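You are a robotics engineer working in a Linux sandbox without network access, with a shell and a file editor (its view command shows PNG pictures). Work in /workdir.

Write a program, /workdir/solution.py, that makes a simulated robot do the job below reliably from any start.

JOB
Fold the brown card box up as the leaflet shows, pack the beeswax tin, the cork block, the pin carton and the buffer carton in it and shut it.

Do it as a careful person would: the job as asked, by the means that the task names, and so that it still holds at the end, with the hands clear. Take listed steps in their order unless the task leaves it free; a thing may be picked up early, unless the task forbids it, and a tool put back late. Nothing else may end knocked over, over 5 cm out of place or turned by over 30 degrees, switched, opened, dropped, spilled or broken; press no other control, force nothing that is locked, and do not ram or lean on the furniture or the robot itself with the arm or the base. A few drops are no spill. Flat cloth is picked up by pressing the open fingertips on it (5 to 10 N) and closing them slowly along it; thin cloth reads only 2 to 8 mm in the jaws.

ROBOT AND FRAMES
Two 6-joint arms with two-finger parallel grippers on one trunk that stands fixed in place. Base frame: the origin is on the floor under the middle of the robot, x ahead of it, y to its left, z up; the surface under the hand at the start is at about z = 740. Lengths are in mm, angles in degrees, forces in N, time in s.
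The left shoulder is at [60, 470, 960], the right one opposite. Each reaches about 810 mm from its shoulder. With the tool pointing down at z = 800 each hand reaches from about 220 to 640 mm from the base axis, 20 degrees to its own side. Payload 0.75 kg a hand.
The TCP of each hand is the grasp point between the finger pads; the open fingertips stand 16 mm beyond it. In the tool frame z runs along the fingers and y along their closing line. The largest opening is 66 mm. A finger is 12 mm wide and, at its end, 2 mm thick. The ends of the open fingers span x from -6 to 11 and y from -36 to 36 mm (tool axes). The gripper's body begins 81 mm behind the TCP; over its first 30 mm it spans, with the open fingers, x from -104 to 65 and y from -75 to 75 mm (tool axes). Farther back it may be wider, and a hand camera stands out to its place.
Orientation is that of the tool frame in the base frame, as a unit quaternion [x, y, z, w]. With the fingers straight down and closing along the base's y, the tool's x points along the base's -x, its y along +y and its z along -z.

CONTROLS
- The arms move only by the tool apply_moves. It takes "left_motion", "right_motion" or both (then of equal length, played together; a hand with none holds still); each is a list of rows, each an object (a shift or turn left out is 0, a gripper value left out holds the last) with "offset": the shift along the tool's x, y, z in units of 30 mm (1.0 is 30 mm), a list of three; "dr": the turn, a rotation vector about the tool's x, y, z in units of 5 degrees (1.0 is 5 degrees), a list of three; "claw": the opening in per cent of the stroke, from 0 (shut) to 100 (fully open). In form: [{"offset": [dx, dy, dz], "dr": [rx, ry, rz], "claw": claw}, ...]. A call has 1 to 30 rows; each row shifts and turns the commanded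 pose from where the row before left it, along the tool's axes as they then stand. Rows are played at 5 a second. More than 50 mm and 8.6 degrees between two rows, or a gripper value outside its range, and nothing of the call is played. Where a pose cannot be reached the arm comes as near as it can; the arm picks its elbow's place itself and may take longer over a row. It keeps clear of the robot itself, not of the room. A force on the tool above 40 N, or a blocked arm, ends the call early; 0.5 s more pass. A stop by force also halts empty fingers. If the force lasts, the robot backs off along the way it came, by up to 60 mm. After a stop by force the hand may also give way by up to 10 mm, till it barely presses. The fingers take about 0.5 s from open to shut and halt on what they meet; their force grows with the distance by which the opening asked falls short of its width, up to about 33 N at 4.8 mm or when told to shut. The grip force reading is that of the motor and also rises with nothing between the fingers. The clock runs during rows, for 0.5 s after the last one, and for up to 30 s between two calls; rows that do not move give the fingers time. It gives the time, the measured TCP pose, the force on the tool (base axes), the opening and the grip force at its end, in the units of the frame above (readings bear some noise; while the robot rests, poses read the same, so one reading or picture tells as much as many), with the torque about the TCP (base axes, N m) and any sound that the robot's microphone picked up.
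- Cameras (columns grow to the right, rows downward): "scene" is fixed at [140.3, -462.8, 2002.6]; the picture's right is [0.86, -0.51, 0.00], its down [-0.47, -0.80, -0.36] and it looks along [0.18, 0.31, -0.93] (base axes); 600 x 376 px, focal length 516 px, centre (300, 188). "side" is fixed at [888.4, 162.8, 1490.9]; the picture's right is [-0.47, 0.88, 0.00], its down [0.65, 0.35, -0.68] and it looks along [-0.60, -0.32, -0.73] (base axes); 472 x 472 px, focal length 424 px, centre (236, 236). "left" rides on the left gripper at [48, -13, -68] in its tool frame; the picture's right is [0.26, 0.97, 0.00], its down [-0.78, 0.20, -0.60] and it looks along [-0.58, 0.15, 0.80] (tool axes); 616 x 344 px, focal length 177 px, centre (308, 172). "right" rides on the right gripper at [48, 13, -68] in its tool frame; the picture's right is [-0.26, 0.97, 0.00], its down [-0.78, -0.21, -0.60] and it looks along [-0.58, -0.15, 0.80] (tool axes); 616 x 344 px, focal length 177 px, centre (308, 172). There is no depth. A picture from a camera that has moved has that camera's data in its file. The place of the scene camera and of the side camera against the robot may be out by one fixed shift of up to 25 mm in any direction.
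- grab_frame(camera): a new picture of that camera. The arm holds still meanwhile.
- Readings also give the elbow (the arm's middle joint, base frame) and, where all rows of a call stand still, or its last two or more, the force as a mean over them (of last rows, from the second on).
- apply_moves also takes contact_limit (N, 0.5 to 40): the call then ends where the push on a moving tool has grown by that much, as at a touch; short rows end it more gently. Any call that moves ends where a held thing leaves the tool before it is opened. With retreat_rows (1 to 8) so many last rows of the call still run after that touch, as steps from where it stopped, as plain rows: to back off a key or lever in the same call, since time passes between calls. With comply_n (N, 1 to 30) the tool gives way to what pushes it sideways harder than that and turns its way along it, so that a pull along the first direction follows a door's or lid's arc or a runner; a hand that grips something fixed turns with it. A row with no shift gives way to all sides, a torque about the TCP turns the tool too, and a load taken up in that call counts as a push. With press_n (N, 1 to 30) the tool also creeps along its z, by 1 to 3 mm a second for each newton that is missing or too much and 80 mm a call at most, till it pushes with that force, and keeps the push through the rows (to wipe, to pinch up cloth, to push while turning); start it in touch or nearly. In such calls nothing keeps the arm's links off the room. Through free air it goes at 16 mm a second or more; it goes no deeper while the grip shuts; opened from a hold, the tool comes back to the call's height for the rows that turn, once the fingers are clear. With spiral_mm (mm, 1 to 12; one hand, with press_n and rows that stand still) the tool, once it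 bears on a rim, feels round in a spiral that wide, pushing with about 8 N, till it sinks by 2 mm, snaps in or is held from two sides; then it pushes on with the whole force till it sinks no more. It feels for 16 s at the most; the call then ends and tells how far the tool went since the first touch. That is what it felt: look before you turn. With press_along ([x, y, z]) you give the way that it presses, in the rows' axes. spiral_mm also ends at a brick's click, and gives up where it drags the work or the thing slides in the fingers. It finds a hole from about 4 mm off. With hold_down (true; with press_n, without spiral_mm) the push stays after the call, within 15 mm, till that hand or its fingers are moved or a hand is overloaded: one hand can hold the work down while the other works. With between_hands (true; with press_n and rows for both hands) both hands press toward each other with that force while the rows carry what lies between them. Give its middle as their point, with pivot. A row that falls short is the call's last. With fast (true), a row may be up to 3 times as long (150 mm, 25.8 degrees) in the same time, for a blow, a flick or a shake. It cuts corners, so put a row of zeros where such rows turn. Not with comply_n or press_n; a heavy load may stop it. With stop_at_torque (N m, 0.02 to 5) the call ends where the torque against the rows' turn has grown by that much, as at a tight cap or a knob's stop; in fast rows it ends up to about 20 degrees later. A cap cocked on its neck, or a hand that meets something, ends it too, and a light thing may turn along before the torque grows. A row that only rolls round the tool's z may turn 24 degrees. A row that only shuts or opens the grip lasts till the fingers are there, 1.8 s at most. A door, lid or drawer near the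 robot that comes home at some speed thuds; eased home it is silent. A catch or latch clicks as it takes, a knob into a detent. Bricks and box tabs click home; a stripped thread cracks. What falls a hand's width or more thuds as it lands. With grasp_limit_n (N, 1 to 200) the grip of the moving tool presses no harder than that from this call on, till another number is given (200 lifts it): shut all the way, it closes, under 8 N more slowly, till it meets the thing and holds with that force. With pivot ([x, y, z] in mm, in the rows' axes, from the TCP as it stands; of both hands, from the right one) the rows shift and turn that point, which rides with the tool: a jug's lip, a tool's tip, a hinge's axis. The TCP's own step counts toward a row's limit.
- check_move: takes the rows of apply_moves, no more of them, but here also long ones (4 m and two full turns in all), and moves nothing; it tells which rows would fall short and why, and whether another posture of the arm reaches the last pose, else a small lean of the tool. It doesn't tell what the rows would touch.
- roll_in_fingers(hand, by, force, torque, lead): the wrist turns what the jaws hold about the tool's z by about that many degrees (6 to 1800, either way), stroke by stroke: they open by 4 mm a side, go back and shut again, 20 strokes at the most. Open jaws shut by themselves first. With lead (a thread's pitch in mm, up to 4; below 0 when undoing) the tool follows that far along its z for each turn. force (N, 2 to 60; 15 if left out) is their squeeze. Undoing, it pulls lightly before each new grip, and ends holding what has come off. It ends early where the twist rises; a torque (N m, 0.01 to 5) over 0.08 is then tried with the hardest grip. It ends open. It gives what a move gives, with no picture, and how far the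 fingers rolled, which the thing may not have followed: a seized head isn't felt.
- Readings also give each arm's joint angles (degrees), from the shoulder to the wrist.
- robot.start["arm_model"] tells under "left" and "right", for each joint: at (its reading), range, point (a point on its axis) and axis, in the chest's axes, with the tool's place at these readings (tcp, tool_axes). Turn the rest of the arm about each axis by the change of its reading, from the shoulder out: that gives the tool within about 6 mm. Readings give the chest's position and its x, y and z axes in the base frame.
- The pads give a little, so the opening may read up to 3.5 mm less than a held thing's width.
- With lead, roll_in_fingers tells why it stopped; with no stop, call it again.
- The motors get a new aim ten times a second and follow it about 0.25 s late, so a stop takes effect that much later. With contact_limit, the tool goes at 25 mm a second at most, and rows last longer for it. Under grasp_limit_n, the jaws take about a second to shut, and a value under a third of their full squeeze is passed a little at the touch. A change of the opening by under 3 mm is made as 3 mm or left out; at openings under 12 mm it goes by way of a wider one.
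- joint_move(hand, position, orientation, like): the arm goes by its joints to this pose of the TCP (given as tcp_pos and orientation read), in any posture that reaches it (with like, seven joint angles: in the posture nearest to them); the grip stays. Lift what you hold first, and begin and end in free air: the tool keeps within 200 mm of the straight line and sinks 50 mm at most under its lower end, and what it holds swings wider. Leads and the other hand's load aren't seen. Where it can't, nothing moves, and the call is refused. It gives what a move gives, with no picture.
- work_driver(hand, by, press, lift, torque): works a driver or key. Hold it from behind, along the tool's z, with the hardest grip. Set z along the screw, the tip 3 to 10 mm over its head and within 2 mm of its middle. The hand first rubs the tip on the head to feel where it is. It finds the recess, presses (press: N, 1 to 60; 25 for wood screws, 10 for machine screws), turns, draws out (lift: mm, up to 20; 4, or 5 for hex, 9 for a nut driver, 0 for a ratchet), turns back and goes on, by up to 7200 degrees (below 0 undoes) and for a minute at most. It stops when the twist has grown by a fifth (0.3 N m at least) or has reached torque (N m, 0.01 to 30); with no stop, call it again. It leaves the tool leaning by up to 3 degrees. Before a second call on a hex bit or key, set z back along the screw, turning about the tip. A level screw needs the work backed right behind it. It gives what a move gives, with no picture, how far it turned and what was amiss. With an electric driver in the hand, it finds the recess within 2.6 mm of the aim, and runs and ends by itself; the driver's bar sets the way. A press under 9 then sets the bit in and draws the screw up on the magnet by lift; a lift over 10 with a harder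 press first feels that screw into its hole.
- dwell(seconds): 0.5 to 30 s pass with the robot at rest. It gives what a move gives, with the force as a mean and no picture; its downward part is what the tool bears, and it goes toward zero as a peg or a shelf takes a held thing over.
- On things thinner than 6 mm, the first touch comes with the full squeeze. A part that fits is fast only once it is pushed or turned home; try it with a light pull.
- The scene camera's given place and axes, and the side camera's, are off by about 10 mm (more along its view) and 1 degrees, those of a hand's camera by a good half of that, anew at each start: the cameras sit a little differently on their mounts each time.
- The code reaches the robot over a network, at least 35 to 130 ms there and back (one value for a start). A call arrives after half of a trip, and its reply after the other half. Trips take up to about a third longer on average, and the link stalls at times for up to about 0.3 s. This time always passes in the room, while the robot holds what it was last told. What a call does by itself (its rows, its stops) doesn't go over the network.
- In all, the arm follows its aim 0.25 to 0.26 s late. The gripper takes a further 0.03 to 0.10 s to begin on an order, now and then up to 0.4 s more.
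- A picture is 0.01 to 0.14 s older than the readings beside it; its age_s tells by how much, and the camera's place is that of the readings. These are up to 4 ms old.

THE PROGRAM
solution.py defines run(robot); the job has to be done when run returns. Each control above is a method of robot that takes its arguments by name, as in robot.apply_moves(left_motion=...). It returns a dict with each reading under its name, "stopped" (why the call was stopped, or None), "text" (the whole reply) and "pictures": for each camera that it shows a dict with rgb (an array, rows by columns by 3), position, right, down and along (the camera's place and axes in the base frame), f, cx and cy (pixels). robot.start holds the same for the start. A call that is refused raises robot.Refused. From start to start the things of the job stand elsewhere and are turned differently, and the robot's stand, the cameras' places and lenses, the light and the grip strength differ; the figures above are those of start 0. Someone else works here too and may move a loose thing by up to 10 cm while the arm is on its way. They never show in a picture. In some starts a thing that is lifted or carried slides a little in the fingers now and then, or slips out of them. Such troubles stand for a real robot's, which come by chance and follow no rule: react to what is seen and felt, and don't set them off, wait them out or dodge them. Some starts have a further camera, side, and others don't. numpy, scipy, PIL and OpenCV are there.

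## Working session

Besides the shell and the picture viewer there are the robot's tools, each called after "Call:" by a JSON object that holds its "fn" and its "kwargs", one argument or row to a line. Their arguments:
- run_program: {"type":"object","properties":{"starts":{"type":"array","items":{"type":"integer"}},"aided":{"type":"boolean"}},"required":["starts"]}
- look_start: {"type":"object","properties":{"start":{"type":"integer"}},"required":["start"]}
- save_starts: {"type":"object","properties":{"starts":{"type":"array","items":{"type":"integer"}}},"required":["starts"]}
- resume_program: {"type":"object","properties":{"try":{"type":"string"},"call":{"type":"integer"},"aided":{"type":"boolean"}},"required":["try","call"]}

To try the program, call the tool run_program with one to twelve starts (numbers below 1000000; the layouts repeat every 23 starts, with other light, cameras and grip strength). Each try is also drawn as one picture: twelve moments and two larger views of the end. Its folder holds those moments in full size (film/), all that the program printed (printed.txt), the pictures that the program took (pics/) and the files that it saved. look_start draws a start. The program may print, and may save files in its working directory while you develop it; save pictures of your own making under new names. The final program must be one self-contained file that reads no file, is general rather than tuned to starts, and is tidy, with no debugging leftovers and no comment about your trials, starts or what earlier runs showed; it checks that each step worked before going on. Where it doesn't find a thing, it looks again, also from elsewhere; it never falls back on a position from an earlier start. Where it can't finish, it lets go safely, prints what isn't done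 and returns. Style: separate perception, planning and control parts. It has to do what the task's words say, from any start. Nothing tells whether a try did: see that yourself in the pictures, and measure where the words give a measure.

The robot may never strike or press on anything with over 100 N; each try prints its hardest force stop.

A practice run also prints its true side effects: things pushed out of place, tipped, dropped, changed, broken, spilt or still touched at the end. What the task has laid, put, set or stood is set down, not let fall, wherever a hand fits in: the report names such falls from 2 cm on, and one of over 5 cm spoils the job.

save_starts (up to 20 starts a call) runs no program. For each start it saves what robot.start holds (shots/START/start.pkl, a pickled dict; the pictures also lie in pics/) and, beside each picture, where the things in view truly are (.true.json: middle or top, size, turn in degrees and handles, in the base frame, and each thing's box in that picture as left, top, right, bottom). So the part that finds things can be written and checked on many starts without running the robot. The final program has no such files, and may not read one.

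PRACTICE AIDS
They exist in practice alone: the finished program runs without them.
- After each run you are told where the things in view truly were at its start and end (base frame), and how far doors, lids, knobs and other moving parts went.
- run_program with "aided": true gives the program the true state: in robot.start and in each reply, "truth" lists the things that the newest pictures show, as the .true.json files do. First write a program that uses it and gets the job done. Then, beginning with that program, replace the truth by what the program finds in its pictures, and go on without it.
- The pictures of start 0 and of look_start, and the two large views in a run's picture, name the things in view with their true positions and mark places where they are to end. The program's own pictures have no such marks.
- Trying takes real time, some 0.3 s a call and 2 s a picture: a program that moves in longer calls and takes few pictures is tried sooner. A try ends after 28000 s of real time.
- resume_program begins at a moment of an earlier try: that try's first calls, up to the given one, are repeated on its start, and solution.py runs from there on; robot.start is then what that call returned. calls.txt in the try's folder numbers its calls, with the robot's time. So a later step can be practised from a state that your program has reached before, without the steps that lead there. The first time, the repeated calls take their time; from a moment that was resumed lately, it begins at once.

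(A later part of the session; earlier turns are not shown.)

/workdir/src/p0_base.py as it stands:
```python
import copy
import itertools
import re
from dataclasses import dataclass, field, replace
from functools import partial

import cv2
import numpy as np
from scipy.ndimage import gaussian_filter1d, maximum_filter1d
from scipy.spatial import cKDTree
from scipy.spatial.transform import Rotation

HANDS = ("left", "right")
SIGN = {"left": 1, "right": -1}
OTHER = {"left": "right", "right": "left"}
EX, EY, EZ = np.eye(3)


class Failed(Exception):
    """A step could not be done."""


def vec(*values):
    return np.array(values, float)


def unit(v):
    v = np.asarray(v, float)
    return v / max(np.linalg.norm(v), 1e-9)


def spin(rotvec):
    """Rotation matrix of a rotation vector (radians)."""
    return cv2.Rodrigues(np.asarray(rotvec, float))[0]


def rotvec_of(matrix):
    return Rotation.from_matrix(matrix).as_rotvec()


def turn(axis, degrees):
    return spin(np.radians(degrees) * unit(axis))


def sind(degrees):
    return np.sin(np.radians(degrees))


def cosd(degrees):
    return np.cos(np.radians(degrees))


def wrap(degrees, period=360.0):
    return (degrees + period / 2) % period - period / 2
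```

```bash
cd /workdir; cat src/p2_see.py
```

```text
from p1_model import *

# ----------------------------------------------------------------------------
# Perception: pictures
# ----------------------------------------------------------------------------

NEUTRAL = 0.25      # edge strength that speaks neither for nor against a fit
PIECE = 14.0        # pixels of an edge that are judged together
STEP, BAND, FLUTES = range(3)   # how an edge shows: sharp, as a crease in flat card, or as a cut across the flutes


def blur(image, sigma):
    return cv2.GaussianBlur(image, (0, 0), sigma)


def disc(radius):
    return cv2.getStructuringElement(cv2.MORPH_ELLIPSE, (2 * radius + 1, 2 * radius + 1))


def large_parts(mask, least):
    _, labels, stats, _ = cv2.connectedComponentsWithStats(mask.astype(np.uint8))
    return (stats[labels, cv2.CC_STAT_AREA] >= least) & (labels > 0)


class View:
    """A picture and the camera that took it."""

    def __init__(self, picture):
        self.rgb = np.asarray(picture["rgb"])
        self.position = np.array(picture["position"], float)
        axes = np.array([picture[key] for key in ("right", "down", "along")])
        self.axes = Rotation.from_matrix(axes.T).as_matrix()
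        self.f = picture["f"]
        self.centre = vec(picture["cx"], picture["cy"]) - 0.5
        self.size = np.array(self.rgb.shape[1::-1])
        self.planes = colour_planes(self.rgb)

    def moved(self, shift, rot, pivot):
        """The same picture from a camera that is turned about a pivot and shifted."""
        view = copy.copy(self)
        view.position = pivot + shift + rot @ (self.position - pivot)
        view.axes = rot @ self.axes
        return view

    def local(self, points):
        return (points - self.position) @ self.axes

    def pixels(self, local):
        return self.centre + self.f * local[..., :2] / np.maximum(local[..., 2:], 5)

    def project(self, points):
        return self.pixels(self.local(points))

    def from_above(self, centre, half, z, cell):
        """Points of a level rectangle, their colours, and where those show no robot."""
        xs, ys = (np.arange(c - h, c + h, cell) for c, h in zip(centre, half))
        points = np.stack(np.meshgrid(xs, ys, [z]), -1)[:, :, 0]
        pixels = self.project(points).astype(np.float32)
        colours = cv2.remap(self.rgb, pixels, None, cv2.INTER_LINEAR).astype(np.float32)
        return points, colours, cv2.remap(self.planes[..., 3], pixels, None, cv2.INTER_LINEAR) > 0.5


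def robot_mask(rgb):
    """The black and grey parts of the robot."""
    smooth = blur(rgb.astype(np.float32), 1.0)
    value = smooth.max(2) / np.percentile(smooth[..., 0], 90)
    grey = smooth[..., 2] > 0.78 * smooth[..., 0]
    dark = ((value < 0.24) | (grey & (value < 0.46))).astype(np.uint8)
    core = cv2.morphologyEx(dark, cv2.MORPH_OPEN, disc(3))
    robot = large_parts(core, 900).astype(np.uint8)
    for _ in range(4):
        robot = cv2.dilate(robot, disc(2)) & dark
    return cv2.dilate(robot, disc(2)) > 0


def colour_planes(rgb):
    """Lightness, a tint that is lower on card than on wood, warmth, and what is not robot."""
    red, green, blue = cv2.split(np.log(blur(rgb.astype(np.float32), 0.5) + 10))
    free = ~robot_mask(rgb)
    return np.dstack([(red + green + blue) / 3, red - 1.7 * green + 0.7 * blue, red - blue,
                      free.astype(np.float32)])


def finger_corner(rgb, near, toward):
    """The pixel of a dark fingertip that lies farthest in a direction."""
    u, v = np.round(near).astype(int) - 30
    patch = cv2.resize(rgb[v:v + 60, u:u + 60, 0], None, fx=4, fy=4, interpolation=cv2.INTER_CUBIC)
    dark = patch <= np.percentile(patch, [5, 70]).mean()
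    _, labels, stats, _ = cv2.connectedComponentsWithStats(dark.astype(np.uint8))
    pixels = np.argwhere(labels == 1 + stats[1:, cv2.CC_STAT_AREA].argmax())[:, ::-1]
    return (pixels[(pixels @ toward).argmax()] + 0.5) / 4 - 0.5 + [u, v]


def colour_masks(colours):
    """Where a picture of the table shows each colour, after the wood's usual one."""
    red, green, blue = cv2.split(np.log(blur(colours, 0.7) + 10))
    warmth, greenness = red - blue, green - red
    wooden = (warmth > 0.15) & (red > 4.4)
    wood = np.median(warmth[wooden]) if wooden.any() else 0.5
    masks = {"yellow": (green - blue > wood + 0.25) & (greenness > -0.25),
             "blue": (warmth < -0.35) & (blue - green > 0.1),
             "green": (greenness > 0.22) & (green - blue > 0.08)}
    masks["brown"] = (warmth > 0.55 * wood) & ~masks["yellow"]
    masks["white"] = (warmth < 0.5 * wood) & (green > np.percentile(green, 80) - 0.12)
    return masks


def obstacles(view):
    """Points on the rims of what stands on the table besides the card."""
    points, colours, free = view.from_above((470, -50), (270, 400), TABLE + BOARD / 2, 3.0)
    other = (~colour_masks(colours)["brown"] & free).astype(np.uint8)
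    other = large_parts(cv2.morphologyEx(other, cv2.MORPH_OPEN, disc(2)), 250).astype(np.uint8)
    return points[other > cv2.erode(other, disc(1))]


def item_guesses(view, item, centre, half):
    """Likely places and headings of an item, by its colour and shape; the best first."""
    cell = 2.0
    points, colours, free = view.from_above(centre, half, TABLE + BOARD + ITEM_HEIGHT, cell)
    masks = colour_masks(colours)
    coloured = (masks[item.colour] & free).astype(np.float32)
    around = np.where(free, coloured, 0.5 * (item.colour == "brown")).astype(np.float32)
    filling = (masks["white"] & free).astype(np.float32)
    grid = cell * np.stack(np.meshgrid(*2 * [np.arange(-25, 26)]), -1).reshape(-1, 2)
    headings, scores = np.arange(0, 10 if item.round else 180, 10), []

    def share(mask, region):
        return cv2.filter2D(mask, -1, (region / region.sum()).reshape(51, 51), borderType=cv2.BORDER_REPLICATE)

    for heading in headings:
        local = grid @ turn(EZ, heading)[:2, :2]
        top, near, far = (inside(item.outline + m * np.sign(item.outline) * (0.7 if item.round else 1), local)
                          for m in (0, 6, 13))
        if item.colour in ("blue", "green"):
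            label = inside(item.label, local)
            score = 0.8 * share(coloured, top & ~label) + 0.2 * share(filling, label)
        else:
            score = share(coloured, top)
        scores.append(score - share(around, far & ~near))
    best, heading = np.max(scores, 0), headings[np.argmax(scores, 0)]
    peaks = np.argwhere((best == cv2.dilate(best, disc(10))) & (best > 0.25))
    peaks = sorted(map(tuple, peaks), key=lambda p: -best[p])[:3]
    return [vec(*points[p][:2], heading[p]) for p in peaks]


# ----------------------------------------------------------------------------
# Perception: fitting the edges of a model to pictures
# ----------------------------------------------------------------------------

@dataclass
class Edges:
    """Pieces of the edges of a model, and how the unknowns move them."""
    points: np.ndarray
    along: np.ndarray
    kinds: np.ndarray
    weights: np.ndarray
    parts: np.ndarray
    motion: np.ndarray = None   # by piece, axis and unknown

    @classmethod
    def of_lines(cls, lines, view):
        """Cut lines (start, end, kind, weight, part) into pieces."""
        starts, ends, kinds, weights, parts = map(np.array, zip(*lines))
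        distance = np.linalg.norm((starts + ends) / 2 - view.position, axis=1)
        length = np.minimum(PIECE * distance / view.f, 25)
        counts = (np.linalg.norm(ends - starts, axis=1) / length).astype(int) + 1
        line = np.repeat(np.arange(len(lines)), counts)
        along = ((ends - starts) / counts[:, None])[line]
        steps = np.concatenate([np.arange(count) + 0.5 for count in counts])
        return cls(starts[line] + steps[:, None] * along, along, kinds[line], weights[line], parts[line])

    def take(self, chosen):
        return Edges(*(values[chosen] for values in vars(self).values()))


def swing(points, pivot, axis):
    """Motion of points for each degree of a turn."""
    return np.radians(np.cross(axis, points - pivot))


def slides(points, pivot):
    """Motion of points with a thing's x, y and heading."""
    return [np.tile(EX, (len(points), 1)), np.tile(EY, (len(points), 1)), swing(points, pivot, EZ)]


def inside(outline, points):
    """Which points lie in a convex outline."""
    sides = np.roll(outline, -1, 0) - outline
    offsets = points[:, None, :2] - outline
    turns = sides[:, 0] * offsets[..., 1] - sides[:, 1] * offsets[..., 0]
    return (turns > 0).all(1) | (turns < 0).all(1)


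def unhidden(edges, frames, view):
    """Which pieces no panel of the box hides."""
    seen = np.ones(len(edges.points), bool)
    for name, (rot, shift) in frames.items():
        local, eye = (edges.points - shift) @ rot, (view.position - shift) @ rot
        height, eye_height = local[:, 2] - CARD / 2, eye[2] - CARD / 2
        behind = (height * np.sign(eye_height) < -1.2) & (edges.parts != name)
        share = (height / (height - eye_height + 1e-9))[behind, None]
        seen[behind] &= ~inside(PANELS[name].outline, local[behind] + share * (eye - local[behind]))
    return seen


def box_edges(box, view):
    """Visible edges of the box, moved by its x, y and heading and by each crease."""
    frames = box.frames()
    eyes = {name: (view.position - shift) @ rot for name, (rot, shift) in frames.items()}
    lines = []

    def add(name, start, end, kind=STEP, weight=1.0):
        rot, shift = frames[name]
        lines.append((rot @ start + shift, rot @ end + shift, kind, weight, name))

    for name, start, end, outward in CUTS:
        sight = eyes[name] - np.append((start + end) / 2, 0)
        face = CARD * view.f * (sight[:2] @ outward) / (sight @ sight)      # pixels that the cut is wide
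        if face > 0.8 and abs(outward[1]) > 0.6:
            add(name, np.append(start, CARD / 2), np.append(end, CARD / 2), FLUTES, min(face, 2.5))
        for z, in_view in ((CARD, eyes[name][2] > CARD), (0, eyes[name][2] < 0)):
            if in_view or face > 0:
                add(name, np.append(start, z), np.append(end, z))
    for name, (start, end) in CREASES.items():
        panel, angle = PANELS[name], box.angles[name]
        corner = CARD / 2 * (EZ + np.tan(np.radians(min(angle, 110) / 2)) * panel.out)
        side = 1 if min(eyes[name][2], eyes[panel.parent][2]) > CARD else -0.7
        add(name, start + side * corner, end + side * corner, BAND if angle < 15 else STEP)
    edges = Edges.of_lines(lines, view)
    motion = slides(edges.points, box.origin)
    for name in CREASES:
        (rot, shift), panel = frames[name], PANELS[name]
        carried = np.isin(edges.parts, beyond(name)) - float(box.root in beyond(name))
        motion.append(carried[:, None] * swing(edges.points, rot @ panel.hinge + shift, rot @ panel.axis))
    return replace(edges, motion=np.stack(motion, -1)).take(unhidden(edges, frames, view))


def item_edges(name, place, box, view):
    """Visible edges of an item, moved by its x, y, heading and the height of its top."""
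    item, rot, top = ITEMS[name], turn(EZ, place[2]), place[[0, 1, 3]]
    lines = []
    for outline in (item.outline, item.label):
        corners = np.insert(outline, 2, 0, axis=1) @ rot.T + top if outline is not None else []
        for start, end in zip(corners, np.roll(corners, -1, 0)):
            lines.append((start, end, STEP, 1.0, name))
            if outline is item.outline and (view.position - start) @ np.cross(end - start, EZ) > 0:
                lines.append((start - ITEM_HEIGHT * EZ, end - ITEM_HEIGHT * EZ, STEP, 1.0, name))
    edges = Edges.of_lines(lines, view)
    motion = slides(edges.points, top) + [np.tile(EZ, (len(edges.points), 1))]
    return replace(edges, motion=np.stack(motion, -1)).take(unhidden(edges, box.frames(), view))


def smooth(profiles, sigma, order=0):
    return gaussian_filter1d(profiles, sigma, axis=1, order=order, mode="nearest")


def step_strength(light, tint, warmth):
    """How much of a sharp edge there is along each profile (0 to 1)."""
    trust = np.clip(np.exp(light) / 130, 0, 1)
    slope = np.sqrt(np.gradient(light, axis=1) ** 2 + (6 * trust * smooth(tint, 1.3, 1)) ** 2
                    + (0.7 * trust * smooth(warmth, 0.8, 1)) ** 2)
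    around = smooth(slope, 4)
    peak = np.maximum(slope - 0.85 * around, 0)
    return peak / (peak + 0.008 + 0.35 * around)


def band_strength(light, tint, widths):
    """How much of a soft dark band of a given width there is along each profile."""
    depth = np.zeros_like(light)
    sigmas = vec(1.2, 2.0, 3.2)
    nearest = np.abs(np.log(sigmas / widths[:, None])).argmin(1)
    for i, sigma in enumerate(sigmas):
        level = smooth((light - 1.5 * tint)[nearest == i], 0.6 * sigma)
        away = int(2.2 * sigma + 0.5)
        sides = np.roll(level, away, 1) - level, np.roll(level, -away, 1) - level
        depth[nearest == i] = np.maximum(np.minimum(*sides) + 0.3 * np.maximum(*sides), 0)
    return depth ** 2 / (depth ** 2 + 0.045 ** 2)


def flute_strength(strips):
    """How much of a narrow dashed line there is across each strip of lightness."""
    ripple = np.abs(np.diff(strips, axis=1)).mean(1)
    peak = np.maximum(ripple - smooth(ripple, 4), 0)
    return peak ** 2 / (peak ** 2 + 0.035 ** 2)


def crowding(pixels, normals, length, fluted):
    """How many pieces like it lie on each piece in the picture, itself included."""
    offsets = pixels[None] - pixels[:, None]
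    across = np.einsum("nka,na->nk", offsets, normals)
    along = np.sqrt(np.maximum((offsets ** 2).sum(2) - across ** 2, 0))
    overlap = np.exp(-across ** 2 / 3) * np.clip(1 - 2 * along / (length + length.T), 0, 1)
    return (overlap * (np.abs(normals @ normals.T) > 0.95) * (fluted == fluted[:, None])).sum(1).clip(1)


def profiles(view, edges, reach):
    """For each piece in view: part, weight, motion across itself, and what lies across it."""
    pixels = view.project(edges.points)
    chosen = ((pixels > -reach / 2) & (pixels < view.size + reach / 2)).all(1)
    chosen &= view.local(edges.points)[:, 2] > 25
    chosen[0] = True
    edges, pixels = edges.take(chosen), pixels[chosen]
    local = view.local(edges.points)
    piece = view.project(edges.points + edges.along / 2) - view.project(edges.points - edges.along / 2)
    length = np.linalg.norm(piece, axis=1, keepdims=True) + 1e-9
    normals = piece[:, ::-1] * [1, -1] / length
    moved = view.pixels(local + 0.01 * edges.motion.transpose(2, 0, 1) @ view.axes)
    flow = 100 * np.einsum("kna,na->nk", moved - pixels, normals)

    stretch = np.linspace(-0.44, 0.44, 9)[:, None] * (piece / length * np.clip(length, 7, 2 * PIECE))[:, None]
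    across = np.arange(-reach - 8, reach + 9)[:, None] * normals[:, None]
    grid = (pixels[:, None, None] + stretch[:, :, None] + across[:, None]).astype(np.float32)
    strips = cv2.remap(view.planes, grid.reshape(-1, grid.shape[2], 2), None, cv2.INTER_LINEAR)
    strips = strips.reshape(*grid.shape[:3], 4)
    light, tint, warmth, free = np.moveaxis(strips.mean(1), -1, 0)
    bands = band_strength(light, tint, 1.5 * view.f / np.maximum(local[:, 2], 25))
    strength = np.choose(edges.kinds[:, None], [step_strength(light, tint, warmth), bands, flute_strength(strips[..., 0])])
    seen = smooth(free, 1.0) > 0.99
    weights = edges.weights * np.minimum(length[:, 0] / PIECE, 1.3) / crowding(pixels, normals, length, edges.kinds == FLUTES)
    return edges.parts, weights, flow, (strength * seen)[:, 8:-8], seen[:, 8:-8]


class Match:
    """The edges of a model laid over pictures, with what these show across each piece."""

    def __init__(self, scenes, reach):
        self.scenes, self.reach = scenes, reach
        self.parts, self.weights, self.flow, self.strength, self.seen = map(
            np.concatenate, zip(*(profiles(view, edges, reach) for view, edges in scenes)))
        self.gain = (maximum_filter1d(self.strength, 2, axis=1) - NEUTRAL) * self.seen

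    def read(self, table, offsets):
        columns = np.clip(offsets + self.reach + 0.5, 0, 2 * self.reach).astype(np.int32)
        return table.ravel()[columns + np.arange(len(table)) * table.shape[1]]

    def pull(self, sigma):
        """For each place on a profile: where the edge near it lies, and how sure that is."""
        peaks = self.strength ** 3
        mass = smooth(peaks, sigma) + 1e-9
        places = smooth(peaks * np.arange(-self.reach, self.reach + 1), sigma) / mass
        return places, mass / (mass + 0.06 / sigma)

    def search(self, start, sigmas, tries, rng):
        """Values of the unknowns, in units of their doubt, that fit best; the best first."""
        _, spans, ways = np.linalg.svd(self.flow * np.sqrt(self.weights)[:, None], full_matrices=False)
        ways = ways[:max(3, np.count_nonzero(spans > 1))].T
        flow, prior = self.flow @ ways, start @ ways
        pairs = (flow[:, :, None] * flow[:, None]).reshape(len(flow), -1)
        steps = 1.2 * rng.standard_normal((tries, len(prior))) - prior
        steps[0] = 0
        for sigma in sigmas:
            places, certainty = self.pull(sigma)
            for _ in range(3):
                offsets = steps @ flow.T
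                weights = self.read(certainty, offsets) * self.weights / (sigma ** 2 + 1)
                known = (weights @ pairs).reshape(-1, len(prior), len(prior)) + np.eye(len(prior))
                wanted = (weights * self.read(places, offsets)) @ flow - prior
                steps = np.linalg.solve(known, wanted[..., None])[..., 0]
            worth = self.read(self.gain, steps @ flow.T) @ self.weights - 0.5 * ((steps + prior) ** 2).sum(1)
            steps = steps[np.argsort(-worth)[:max(len(steps) // 2, 1)]]
        best = steps[:1]
        for step in steps:
            if len(best) < 4 and np.abs((best - step) @ flow.T).max(1).min() > 5:
                best = np.vstack([best, step])
        return (best + prior) @ ways.T

    def worth(self):
        return self.gain[:, self.reach] @ self.weights

    def known(self):
        """Information that the pictures give about the unknowns."""
        weights = self.pull(1.0)[1][:, self.reach] * self.weights / 4
        return self.flow.T @ (self.flow * weights[:, None])

    def support(self, parts=None):
        """Mean edge strength on some parts, and the number of their pieces in view."""
        weights = self.weights * self.seen[:, self.reach]
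        if parts is not None:
            weights = weights * np.isin(self.parts, parts)
        return weights @ self.gain[:, self.reach] / (weights.sum() + 1e-6) + NEUTRAL, weights.sum()


# ----------------------------------------------------------------------------
# Perception: one estimate of the cameras, the arms' true angles and the things
# ----------------------------------------------------------------------------

JOINT_DOUBT = vec(1.0, 0.6, 0.6, 2.5, 1.8, 2.5)
HAND_MOUNT_DOUBT = vec(4, 4, 8, 0.5, 0.5, 0.5)
SCENE_MOUNT_DOUBT = vec(15, 15, 25, 1, 1, 1)
SLACK_DOUBT = vec(0.9, 0.9, 0.9, 0.3, 0.3, 0.3)     # of a hand's pose, anew in each picture
FINGER_CORNER = vec(7.6, 33.8, 0.3)                 # of an open finger, from between the tips


class Belief:
    """Named groups of unknowns: their expected values, and the covariance of all."""

    def __init__(self, sizes, root):
        ends = np.cumsum(list(sizes.values()))
        self.slots = {name: np.arange(end - size, end) for (name, size), end in zip(sizes.items(), ends)}
        self.mean, self.cov, self.root = np.zeros(ends[-1]), 1e-4 * np.eye(ends[-1]), root

    def __getitem__(self, name):
        return self.mean[self.slots[name]]

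    def shifted(self, step=0.0):
        other = copy.copy(self)
        other.mean, other.cov = self.mean + step, self.cov.copy()
        return other

    def set(self, name, mean, doubt):
        slots = self.slots[name]
        self.cov[slots] = self.cov[:, slots] = 0
        self.mean[slots], self.cov[slots, slots] = mean, np.square(doubt)

    def loosen(self, name, doubt):
        self.cov[self.slots[name], self.slots[name]] += np.square(doubt)

    def slopes(self, function):
        """Change of function(belief) with each unknown."""
        steps = 1e-3 * np.eye(len(self.mean))
        return 1e3 * (np.array([function(self.shifted(step)) for step in steps]) - function(self)).T

    def measure(self, function, seen, doubt):
        """Take in a measured value of function(belief), unless it is far from the expected one."""
        slopes, miss = self.slopes(function), seen - function(self)
        inverse = np.linalg.inv(slopes @ self.cov @ slopes.T + doubt ** 2 * np.eye(len(miss)))
        if miss @ inverse @ miss < 25:
            gain = self.cov @ slopes.T @ inverse
            self.mean, self.cov = self.mean + gain @ miss, self.cov - gain @ slopes @ self.cov

    @property
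    def box(self):
        x, y, heading = self["box"]
        return Box(vec(x, y, TABLE), heading, {name: self[name][0] for name in CREASES}, self.root)


def first_belief():
    cameras = {"scene mount": SCENE_MOUNT_DOUBT}
    for hand in HANDS:
        cameras.update({hand + " joints": JOINT_DOUBT, hand + " mount": HAND_MOUNT_DOUBT,
                        hand + " slack": SLACK_DOUBT})
    belief = Belief({**dict.fromkeys(cameras, 6), "box": 3, **dict.fromkeys(CREASES, 1),
                     **dict.fromkeys(ITEMS, 4)}, "base")
    for name, doubt in cameras.items():
        belief.set(name, 0, doubt)
    return belief


class Shot:
    """A picture, with the joint angles at which a hand's camera took it."""

    def __init__(self, camera, picture, chain=None, q=None):
        self.camera, self.given, self.chain, self.q = camera, View(picture), chain, q
        self.read = chain.forward(q) if chain else None
        self.slopes = None

    def mounted(self, belief):
        view, mount = self.given, belief[self.camera + " mount"]
        return view.moved(view.axes @ mount[:3], spin(view.axes @ np.radians(mount[3:])), view.position)

    def view(self, belief):
        """The picture with the camera where it is believed to have been."""
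        if not self.chain:
            return self.mounted(belief)
        tip, rot, _ = self.chain.forward(self.q + np.radians(belief[self.camera + " joints"]))
        slack = belief[self.camera + " slack"]
        return self.mounted(belief).moved(tip - self.read[0] + slack[:3],
                                          spin(np.radians(slack[3:])) @ rot @ self.read[1].T, self.read[0])

    def scene(self, belief, things):
        """The view, and the edges of the things with their motion against it for all unknowns."""
        view, box, found = self.view(belief), belief.box, []
        if self.slopes is None:
            self.slopes = belief.slopes(
                lambda b: (lambda v: np.r_[v.position, rotvec_of(v.axes @ view.axes.T)])(self.view(b)))
        for thing in things:
            edges = box_edges(box, view) if thing == "box" else item_edges(thing, belief[thing], box, view)
            names = ["box", *CREASES] if thing == "box" else [thing]
            motion = -self.slopes[:3] - np.cross(self.slopes[3:].T, (edges.points - view.position)[:, None]).swapaxes(1, 2)
            motion[..., np.concatenate([belief.slots[name] for name in names])] = edges.motion
            found.append(vars(replace(edges, motion=motion)).values())
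        return view, Edges(*map(np.concatenate, zip(*found)))

    def finger_corners(self, belief):
        tip, rot, _ = self.read
        corners = FINGER_CORNER * [(1, -SIGN[self.camera], 1), (1, SIGN[self.camera], 1)]
        return self.mounted(belief).project(tip + corners @ rot.T).ravel()

    def find_finger_corners(self, belief):
        ways = np.array([(1, -1), (-0.2, -1)]) * [SIGN[self.camera], 1]
        expected = self.finger_corners(belief).reshape(2, 2)
        return np.concatenate([finger_corner(self.given.rgb, near, way) for near, way in zip(expected, ways)])


@dataclass
class Fit:
    belief: Belief
    worth: float
    match: Match


def fit_edges(prior, shots, things, tries=400, reach=60):
    """The belief that is left when the edges of the things are fitted to the shots."""
    prior, rng = prior.shifted(), np.random.default_rng(0)
    for hand in HANDS:
        prior.set(hand + " slack", 0, SLACK_DOUBT)
    root = np.linalg.cholesky(prior.cov + 1e-6 * np.eye(len(prior.mean)))

    def match_at(units, reach):
        scenes = [shot.scene(prior.shifted(root @ units), things) for shot in shots]
        return Match([(view, replace(edges, motion=edges.motion @ root)) for view, edges in scenes], reach)

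    fits, none = [], np.zeros(len(root))
    for units in match_at(none, reach).search(none, (7, 4.5, 3, 2, 1.2), tries, rng):
        for near, sigmas in ((16, (3, 2, 1.2)), (8, (1.5, 1.0))):
            units = match_at(units, near).search(units, sigmas, 1, rng)[0]
        match = match_at(units, 4)
        fits.append(Fit(prior.shifted(root @ units), match.worth() - 0.5 * units @ units, match))
    best = max(fits, key=lambda fit: fit.worth)
    best.belief.cov = root @ np.linalg.solve(best.match.known() + np.eye(len(root)), root.T)
    return best


def best_fit(priors, shots, things, **options):
    return max((fit_edges(prior, shots, things, **options) for prior in priors), key=lambda fit: fit.worth)


def find_box(belief, shots, centre, half):
    """Look for the box, folded as believed, anywhere in a range of x, y and heading."""
    ranked, rng = [], np.random.default_rng(0)
    steps = vec(50, 50, 12)
    for place in itertools.product(*(c + s * np.arange(-(h // s), h // s + 1) for c, h, s in zip(centre, half, steps))):
        guess = belief.shifted()
        guess.mean[guess.slots["box"]] = place
        root = np.eye(len(guess.mean))[:, guess.slots["box"]] * steps / 2

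        def match_at(units, reach):
            scenes = [shot.scene(guess.shifted(root @ units), ["box"]) for shot in shots]
            return Match([(view, replace(edges, motion=edges.motion @ root)) for view, edges in scenes], reach)

        units = match_at(np.zeros(3), 30).search(np.zeros(3), (4, 2.5, 1.5), 60, rng)[0]
        guess.set("box", place + units * steps / 2, (6, 6, 2))
        ranked.append((match_at(np.zeros(3), 4).worth(), guess))
    ranked.sort(key=lambda entry: -entry[0])
    return best_fit([guess for _, guess in ranked[:6]], shots, ["box"], tries=100)


def find_item(belief, shots, name, centre, half):
    """Look for an item anywhere in a range of x and y. Gives None if nothing is like it."""
    priors = []
    for shot in shots:
        for place in item_guesses(shot.view(belief), ITEMS[name], centre, half):
            priors.append(belief.shifted())
            priors[-1].set(name, [*place, TABLE + BOARD + ITEM_HEIGHT], (3, 3, 0.1 if ITEMS[name].round else 6, 2))
    return fit_edges(priors[0], shots, [name], tries=100, reach=24) if priors else None
```

```bash
cd /workdir; cat src/p3_control.py src/p4_plan.py
```

```text
from p2_see import *

# ----------------------------------------------------------------------------
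# Control
# ----------------------------------------------------------------------------

STIFFNESS = vec(66, 300, 250, 50, 50, 20)                   # N m / rad
FRICTION = np.radians([0.10, 0.10, 0.42, 0.15, 0.24, 0.17])  # lag of a moving joint
SAG = np.radians([0.0, 0.05, 0.45, 0.0, 0.0, 0.0])          # rest beyond the command
FRICTION_BY_REACH = np.radians([0, 1.55, 0, 0, 0, 0]) / 1000  # more of both for each mm
SAG_BY_REACH = np.radians([0, 2.1, 0, 0, 0, 0]) / 1000


@dataclass
class Goal:
    """Where the middle between the fingertips is to be, and how it is to push."""
    tip: np.ndarray
    rot: np.ndarray
    gap: float = 0.0
    force: np.ndarray = field(default_factory=lambda: np.zeros(3))

    def moved(self, shift):
        return replace(self, tip=self.tip + shift)

    def pushing(self, force):
        return replace(self, force=force * np.ones(3))

    def opened(self, gap):
        return replace(self, gap=gap)

    def toward(self, other, part):
        swing = rotvec_of(other.rot @ self.rot.T)
        return Goal(self.tip + part * (other.tip - self.tip), spin(part * swing) @ self.rot,
                    self.gap + part * (other.gap - self.gap),
                    self.force + part * (other.force - self.force))


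class Arm:
    """One soft arm: turns goals into rows, allowing for sag, friction and give."""

    def __init__(self, hand, reading):
        self.hand = hand
        self.chain = Chain(reading["arm_model"][hand], np.array(reading["chest position"]))
        self.offsets = np.zeros(6)  # true joint angles less those read
        self.sag = SAG.copy()
        self.slip = np.zeros(6)     # the way each joint last moved, -1 to 1
        self.read(reading)
        self.restart()

    def read(self, reading):
        rot = Rotation.from_quat(reading[self.hand + "_orientation"]).as_matrix()
        tip = np.array(reading[self.hand + "_tcp_pos"]) + TIP * rot[:, 2]
        near = np.radians(np.array(reading[self.hand + "_joint angles"])[JOINTS])
        self.q = self.chain.inverse(tip, rot, near)[0]
        self.tip, self.rot = self.pose(self.q)
        self.gap = reading[self.hand + "_grip_width"]
        self.push = -np.array(reading[self.hand + "_wrist_force"])

    def restart(self):
        """Take the pose as read for the command, as the robot does after a stop."""
        self.command = self.tcp_at(self.q - self.droop(self.q))
        self.adrift = True
        self.aim = self.q.copy()
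        self.goal = Goal(self.tip, self.rot, self.gap if self.gap > 3.5 else 0.0)

    def calibrate(self, offsets):
        self.offsets = offsets
        self.tip, self.rot = self.pose(self.q)
        self.goal = Goal(*self.pose(self.aim), self.goal.gap, self.goal.force)

    def pose(self, q):
        return self.chain.forward(q + self.offsets)[:2]

    def tcp_at(self, q):
        tip, rot, _ = self.chain.forward(q)
        return tip - TIP * rot[:, 2], rot

    def joints_for(self, goal, near):
        q, miss = self.chain.inverse(goal.tip, goal.rot, near + self.offsets)
        if miss > 3:
            raise Failed(f"the {self.hand} hand cannot reach {np.round(goal.tip)}")
        return q - self.offsets

    def glide(self, *goals):
        """Goals along straight lines in the joints, through the given ones."""
        path, q, gap = [], self.aim, self.goal.gap
        for goal in goals:
            end = self.joints_for(goal, self.chain.rest)
            count = int(np.degrees(np.abs(end - q).max()) / 6) + 1
            for part in np.arange(1, count + 1) / count:
                path.append(Goal(*self.pose(q + part * (end - q)), gap + part * (goal.gap - gap)))
            q, gap = end, goal.gap
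        return path

    def steps(self, goal, step, swing):
        angle = np.degrees(np.linalg.norm(rotvec_of(goal.rot @ self.goal.rot.T)))
        return int(np.ceil(max(np.linalg.norm(goal.tip - self.goal.tip) / step, angle / swing,
                               np.linalg.norm(goal.force - self.goal.force) / 6, 1e-3)))

    def command_for(self, goal):
        """Command that brings the arm on to a goal close to the last one."""
        q = self.joints_for(goal, self.aim)
        lever = self.chain.forward(q)[2][:3].T / 1000 / STIFFNESS[:, None]
        motion = q - self.aim + 0.3 * lever @ (goal.force - self.goal.force)
        self.slip = np.clip(self.slip + motion / np.radians(0.08), -1, 1)
        self.aim, self.goal = q, goal
        lag = (FRICTION + self.reach(q) * FRICTION_BY_REACH) * self.slip
        return self.tcp_at(q - self.droop(q) + lag + lever @ goal.force)

    def reach(self, q):
        """Lever of the gripper's weight about the shoulder."""
        _, rot, jac = self.chain.forward(q)
        return abs(jac[2, 1] - np.cross(jac[3:, 1], 130 * rot[:, 2])[2])

    def droop(self, q):
        return self.sag + self.reach(q) * SAG_BY_REACH

    def way_to(self, command):
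        """Shift and turn, in the units of a row, from the last command to this one."""
        position, rot = self.command
        return (rot.T @ (command[0] - position) / 30,
                np.degrees(rotvec_of(rot.T @ command[1])) / 5)

    def row(self, command, part, gap):
        """A row that goes the given part of the way to a command."""
        offset, swing = (np.round(part * v, 2) for v in self.way_to(command))
        position, rot = self.command
        self.command = position + rot @ offset * 30, rot @ spin(np.radians(swing * 5))
        return {"offset": offset.tolist(), "dr": swing.tolist(),
                "claw": float(np.clip(100 * gap / STROKE, 0, 100))}

    def adopt(self):
        """Make the place where the tip has come to bear its goal."""
        self.goal = replace(self.goal, tip=self.tip)
        self.aim = self.joints_for(self.goal, self.aim)
        return self.goal

    def learn_sag(self):
        """In free air, whatever is left of the miss is sag."""
        self.sag += 0.6 * (self.q - self.aim)


class Rig:
    """Both arms and the cameras. Paths are goals, or lists of them, by hand."""

    def __init__(self, robot):
        self.robot = robot
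        self.reading = robot.start
        self.arms = {hand: Arm(hand, robot.start) for hand in HANDS}
        self.clicks = 0

    def __getitem__(self, hand):
        return self.arms[hand]

    def take(self, reading):
        self.reading = reading
        self.clicks += sum(line.count("click") for line in reading["text"].split("\n") if "heard" in line)
        for arm in self.arms.values():
            arm.read(reading)

    def shot(self, camera):
        picture = self.robot.grab_frame(camera=camera)["pictures"][camera]
        if camera in HANDS:
            return Shot(camera, picture, self[camera].chain, self[camera].q)
        return Shot(camera, picture)

    def wait(self, seconds):
        self.take(self.robot.dwell(seconds=seconds))

    def anchor(self, hand):
        """In free air, make the robot's command a known one again."""
        arm = self[hand]
        command = arm.tcp_at(arm.aim - arm.droop(arm.aim) + arm.sag - SAG)
        try:
            self.take(self.robot.joint_move(
                hand=hand, position=command[0].tolist(),
                orientation=Rotation.from_matrix(command[1]).as_quat().tolist(),
                like=np.insert(np.degrees(arm.aim), 2, 0.0).tolist()))
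        except self.robot.Refused:
            return
        arm.command, arm.sag, arm.adrift = command, SAG.copy(), False

    def move(self, paths, step=35.0, swing=6.5, rest=0, carrying=False, **options):
        """Play paths in rows of at most so many mm and degrees, and rest for some rows."""
        paths = {h: p if isinstance(p, list) else [p] for h, p in paths.items()}
        stages = [{hand: path[min(i, len(path) - 1)] for hand, path in paths.items()}
                  for i in range(max(map(len, paths.values())))]
        for _ in range(5):
            held = {hand: arm.goal for hand, arm in self.arms.items() if arm.goal.force.any()}
            left, why = self.play(stages, step, swing, rest, options)
            if not left:
                return
            if carrying or "left the tool" not in why:
                break
            stages = [{**held, **stage} for stage in left]
        raise Failed(why)

    def play(self, stages, step, swing, rest, options):
        """Gives the stages that a stop has left unplayed, and its reason."""
        rows, stage_of_row = {hand: [] for hand in stages[0]}, []
        arms = {hand: copy.copy(self[hand]) for hand in rows}
        for i, ends in enumerate(stages + rest * stages[-1:]):
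            starts = {hand: arms[hand].goal for hand in ends}
            count = max(arms[hand].steps(end, step, swing) for hand, end in ends.items())
            for k in range(1, count + 1):
                added = add_rows(rows, arms, {h: starts[h].toward(ends[h], k / count) for h in ends})
                stage_of_row += added * [min(i, len(stages) - 1)]
        for hand, arm in arms.items():
            vars(self[hand]).update(vars(arm))
        for i in range(0, len(stage_of_row), 30):
            self.take(self.robot.apply_moves(**{hand + "_motion": rows[hand][i:i + 30] for hand in rows}, **options))
            text = self.reading["text"]
            if self.reading["stopped"] or "out of reach" in text:
                for arm in self.arms.values():
                    arm.restart()
                row = re.search(r"row (\d+)", text)
                return (stages[stage_of_row[i + (int(row[1]) - 1 if row else 0)]:],
                        self.reading["stopped"] or "a pose was out of reach")
        return [], None

    def place(self, paths, within=2.5, **options):
        """Move through free air and settle on the last goal."""
        self.move(paths, **options)
        for last in (False, False, True):
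            for hand in paths:
                self[hand].learn_sag()
            paths = {h: self[h].goal for h in paths if np.linalg.norm(self[h].tip - self[h].goal.tip) > within}
            if last or not paths:
                break
            self.move(paths)

    def travel(self, goals, **options):
        """Glide through free air; a hand's goal may be a list of goals to pass."""
        self.place({hand: self[hand].glide(*(goal if isinstance(goal, list) else [goal]))
                    for hand, goal in goals.items()}, **{"within": 8.0, **options})


def add_rows(rows, arms, goals):
    """Add as many rows as it takes to command the goals."""
    ends = {hand: arms[hand].command_for(goal) for hand, goal in goals.items()}
    longest = max(np.linalg.norm(v) for hand in goals for v in arms[hand].way_to(ends[hand]))
    count = int(longest / 1.6) + 1
    for left in range(count, 0, -1):
        for hand, end in ends.items():
            rows[hand].append(arms[hand].row(end, 1 / left, goals[hand].gap))
    return count
from p3_control import *

# ----------------------------------------------------------------------------
# Planning: poses and places. A place is an x, a y and a heading on the table.
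# ----------------------------------------------------------------------------

USUAL_SITE = vec(340, -40, 0)


def tool(lean_x, lean_y, closing):
    """Tool axes for fingers that point down, but by some degrees toward +X and +Y."""
    z = unit([np.tan(np.radians(lean_x)), np.tan(np.radians(lean_y)), -1])
    y = unit(closing - z * (z @ closing))
    return np.column_stack([np.cross(y, z), y, z])


def goal_at(place, point, rot, gap=0.0, force=(0, 0, 0), finger=None):
    """A goal given in the frame of a place. With finger, the tip on that side is at the point."""
    frame, point = turn(EZ, place[2]), np.array(point, float)
    if finger is not None:
        point -= np.sign(rot[:, 1] @ finger) * gap / 2 * rot[:, 1]
    return Goal(vec(place[0], place[1], TABLE) + frame @ point, frame @ rot, gap, frame @ np.array(force, float))


def ray(degrees, level=EX):
    """The direction that is so many degrees up from a level one."""
    return cosd(degrees) * level + sind(degrees) * EZ


def sweep(start, end, step):
    """Values after the start, up to the end, at most a step apart."""
    return np.linspace(start, end, int(abs(end - start) / step) + 2)[1:]


def both(function):
    return {hand: function(hand) for hand in HANDS}


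class Room:
    """Where the flat blank can lie without touching anything else on the table."""

    def __init__(self, obstacles):
        self.tree = cKDTree(np.vstack([obstacles[:, :2], [(2000, 0)]]))
        self.outline = np.vstack([np.linspace(start, end, 6) for _, start, end, _ in CUTS])
        self.finger_spots = np.array([(0, 163), (0, -163), (77, 152), (77, -152)])

    def clearance(self, place, points):
        return self.tree.query(points @ turn(EZ, place[2])[:2, :2].T + place[:2])[0].min()

    def site(self):
        """The place for the work: within easy reach, and with room for the fingers."""
        def cost(place):
            tight = max(14 - self.clearance(place, self.outline), 0)
            cramped = max(14 - self.clearance(place, self.finger_spots), 0)
            return tight ** 2 + cramped ** 2 + np.sum(((place - USUAL_SITE) / vec(3, 20, 2)) ** 2)
        return min(map(np.array, itertools.product(range(328, 341, 3), range(-130, 31, 5), range(-6, 7, 2))), key=cost)

    def way(self, start, end):
        """Places to slide the blank through."""
        def through(middle):
            return np.vstack([np.linspace(start, middle, 5)[1:], np.linspace(middle, end, 5)[1:]])

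        def cost(detour):
            places = through((start + end) / 2 + detour)
            return (sum(max(12 - self.clearance(place, self.outline), 0) ** 2 for place in places)
                    + np.sum((detour / vec(20, 20, 8)) ** 2))
        detours = map(np.array, itertools.product((-20, 0, 20), (-30, -15, 0, 15, 30), (-8, 0, 8)))
        return through((start + end) / 2 + min(detours, key=cost))


# ----------------------------------------------------------------------------
# Planning: looking
# ----------------------------------------------------------------------------

GOOD_FIT = 0.45


class Lookout:
    """Takes the hands where they see well, and keeps the belief up to date."""

    def __init__(self, rig):
        self.rig = rig
        self.belief = first_belief()

    @property
    def place(self):
        return self.belief["box"]

    def angle(self, crease):
        return self.belief[crease][0]

    def accept(self, fit):
        self.belief = fit.belief
        for hand in HANDS:
            self.rig[hand].calibrate(np.radians(self.belief[hand + " joints"]))

    def park(self):
        """Take both arms out of the scene camera's view."""
        self.rig.travel(both(lambda h: Goal(vec(260, SIGN[h] * 680, 1000),
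                                            turn(EZ, SIGN[h] * 35) @ tool(0, 0, EY), STROKE)), within=30)

    def hover(self):
        """Take both hands to where their cameras see the whole box."""
        x = self.place[0] + (120 if self.belief.root == "lid" else 20)
        middle = (np.clip(x, 320, 440), np.clip(self.place[1], -130, 30), 0)
        self.rig.travel(both(lambda h: goal_at(middle, (0, SIGN[h] * 140, 175),
                                               tool(0, -15 * SIGN[h], SIGN[h] * EX), STROKE)))
        for hand in HANDS:
            if self.rig[hand].adrift:
                self.rig.anchor(hand)

    def hand_shots(self):
        return [self.rig.shot(hand) for hand in HANDS]

    def expecting(self, outcome, drift):
        """The belief after an outcome: a place, a root panel or angles of creases."""
        belief = self.belief.shifted()
        belief.loosen("box", drift)
        for name in CREASES:
            belief.loosen(name, 0.7 if self.angle(name) < 8 else 3.0)
        for name, value in outcome.items():
            if name == "root":
                belief.root = value
            else:
                belief.set(name, value, drift if name == "box" else min(3 + value / 6, 7))
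        return belief

    def survey(self, *outcomes, unsure=(), drift=(4, 4, 2)):
        """Find the box again: which of some outcomes a step has had, and any angle of unsure creases."""
        priors = [self.expecting(outcome, drift) for outcome in outcomes or [{}]]
        self.belief = priors[0]
        self.hover()
        shots = self.hand_shots()
        fit = best_fit(priors, shots, ["box"])
        if fit.match.support()[0] < GOOD_FIT:
            fit = self.search(priors, shots)
        for crease in unsure:
            found = {name: fit.belief[name] for name in ("box", *CREASES)} | {"root": fit.belief.root}
            angles = [found[crease], *range(0, 121, 20)]
            fit = best_fit([self.expecting(found | {crease: a}, drift) for a in angles], shots, ["box"], tries=100)
        self.accept(fit)

    def search(self, priors, shots):
        """Look for the box far round where it was expected."""
        def widely(shots):
            return max((find_box(prior, shots, prior["box"], (100, 100, 24)) for prior in priors),
                       key=lambda fit: fit.worth)
        fit = widely(shots)
        if fit.match.support()[0] < GOOD_FIT:
            self.park()
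            self.belief = widely([self.rig.shot("scene")]).belief
            self.hover()
            fit = fit_edges(self.expecting({}, (6, 6, 2)), self.hand_shots(), ["box"])
        if fit.match.support()[0] < GOOD_FIT - 0.04:
            raise Failed("the box cannot be made out")
        return fit

    def first_look(self):
        """Find the blank and what stands round it, and where each camera sees its fingertips."""
        self.park()
        scene = self.rig.shot("scene")
        self.accept(find_box(self.belief, [scene], (330, -70, 0), (100, 100, 36)))
        self.hover()
        shots = self.hand_shots()
        self.mind_fingers(shots)
        self.accept(fit_edges(self.expecting({}, (1, 1, 0.5)), shots, ["box"], tries=1500))
        self.scene = scene

    def mind_fingers(self, shots):
        for shot in shots:
            self.belief.measure(shot.finger_corners, shot.find_finger_corners(self.belief), 2.0)

    def calibrate(self):
        """Look at the blank in the postures of the work, to learn the arms' true angles."""
        for x, lean_x, lean_y in ((0, 0, 12), (-15, -40, 0), (30, 35, 0)):
            self.rig.travel(both(lambda h: goal_at(self.place, (x, SIGN[h] * 115, 75),
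                                                   tool(lean_x, -SIGN[h] * lean_y, EY), STROKE)))
            shots = self.hand_shots()
            if lean_x <= 0:
                self.mind_fingers(shots)
            fit = fit_edges(self.belief, shots, ["box"], tries=1000)
            if fit.match.support()[0] >= GOOD_FIT:
                self.accept(fit)
```

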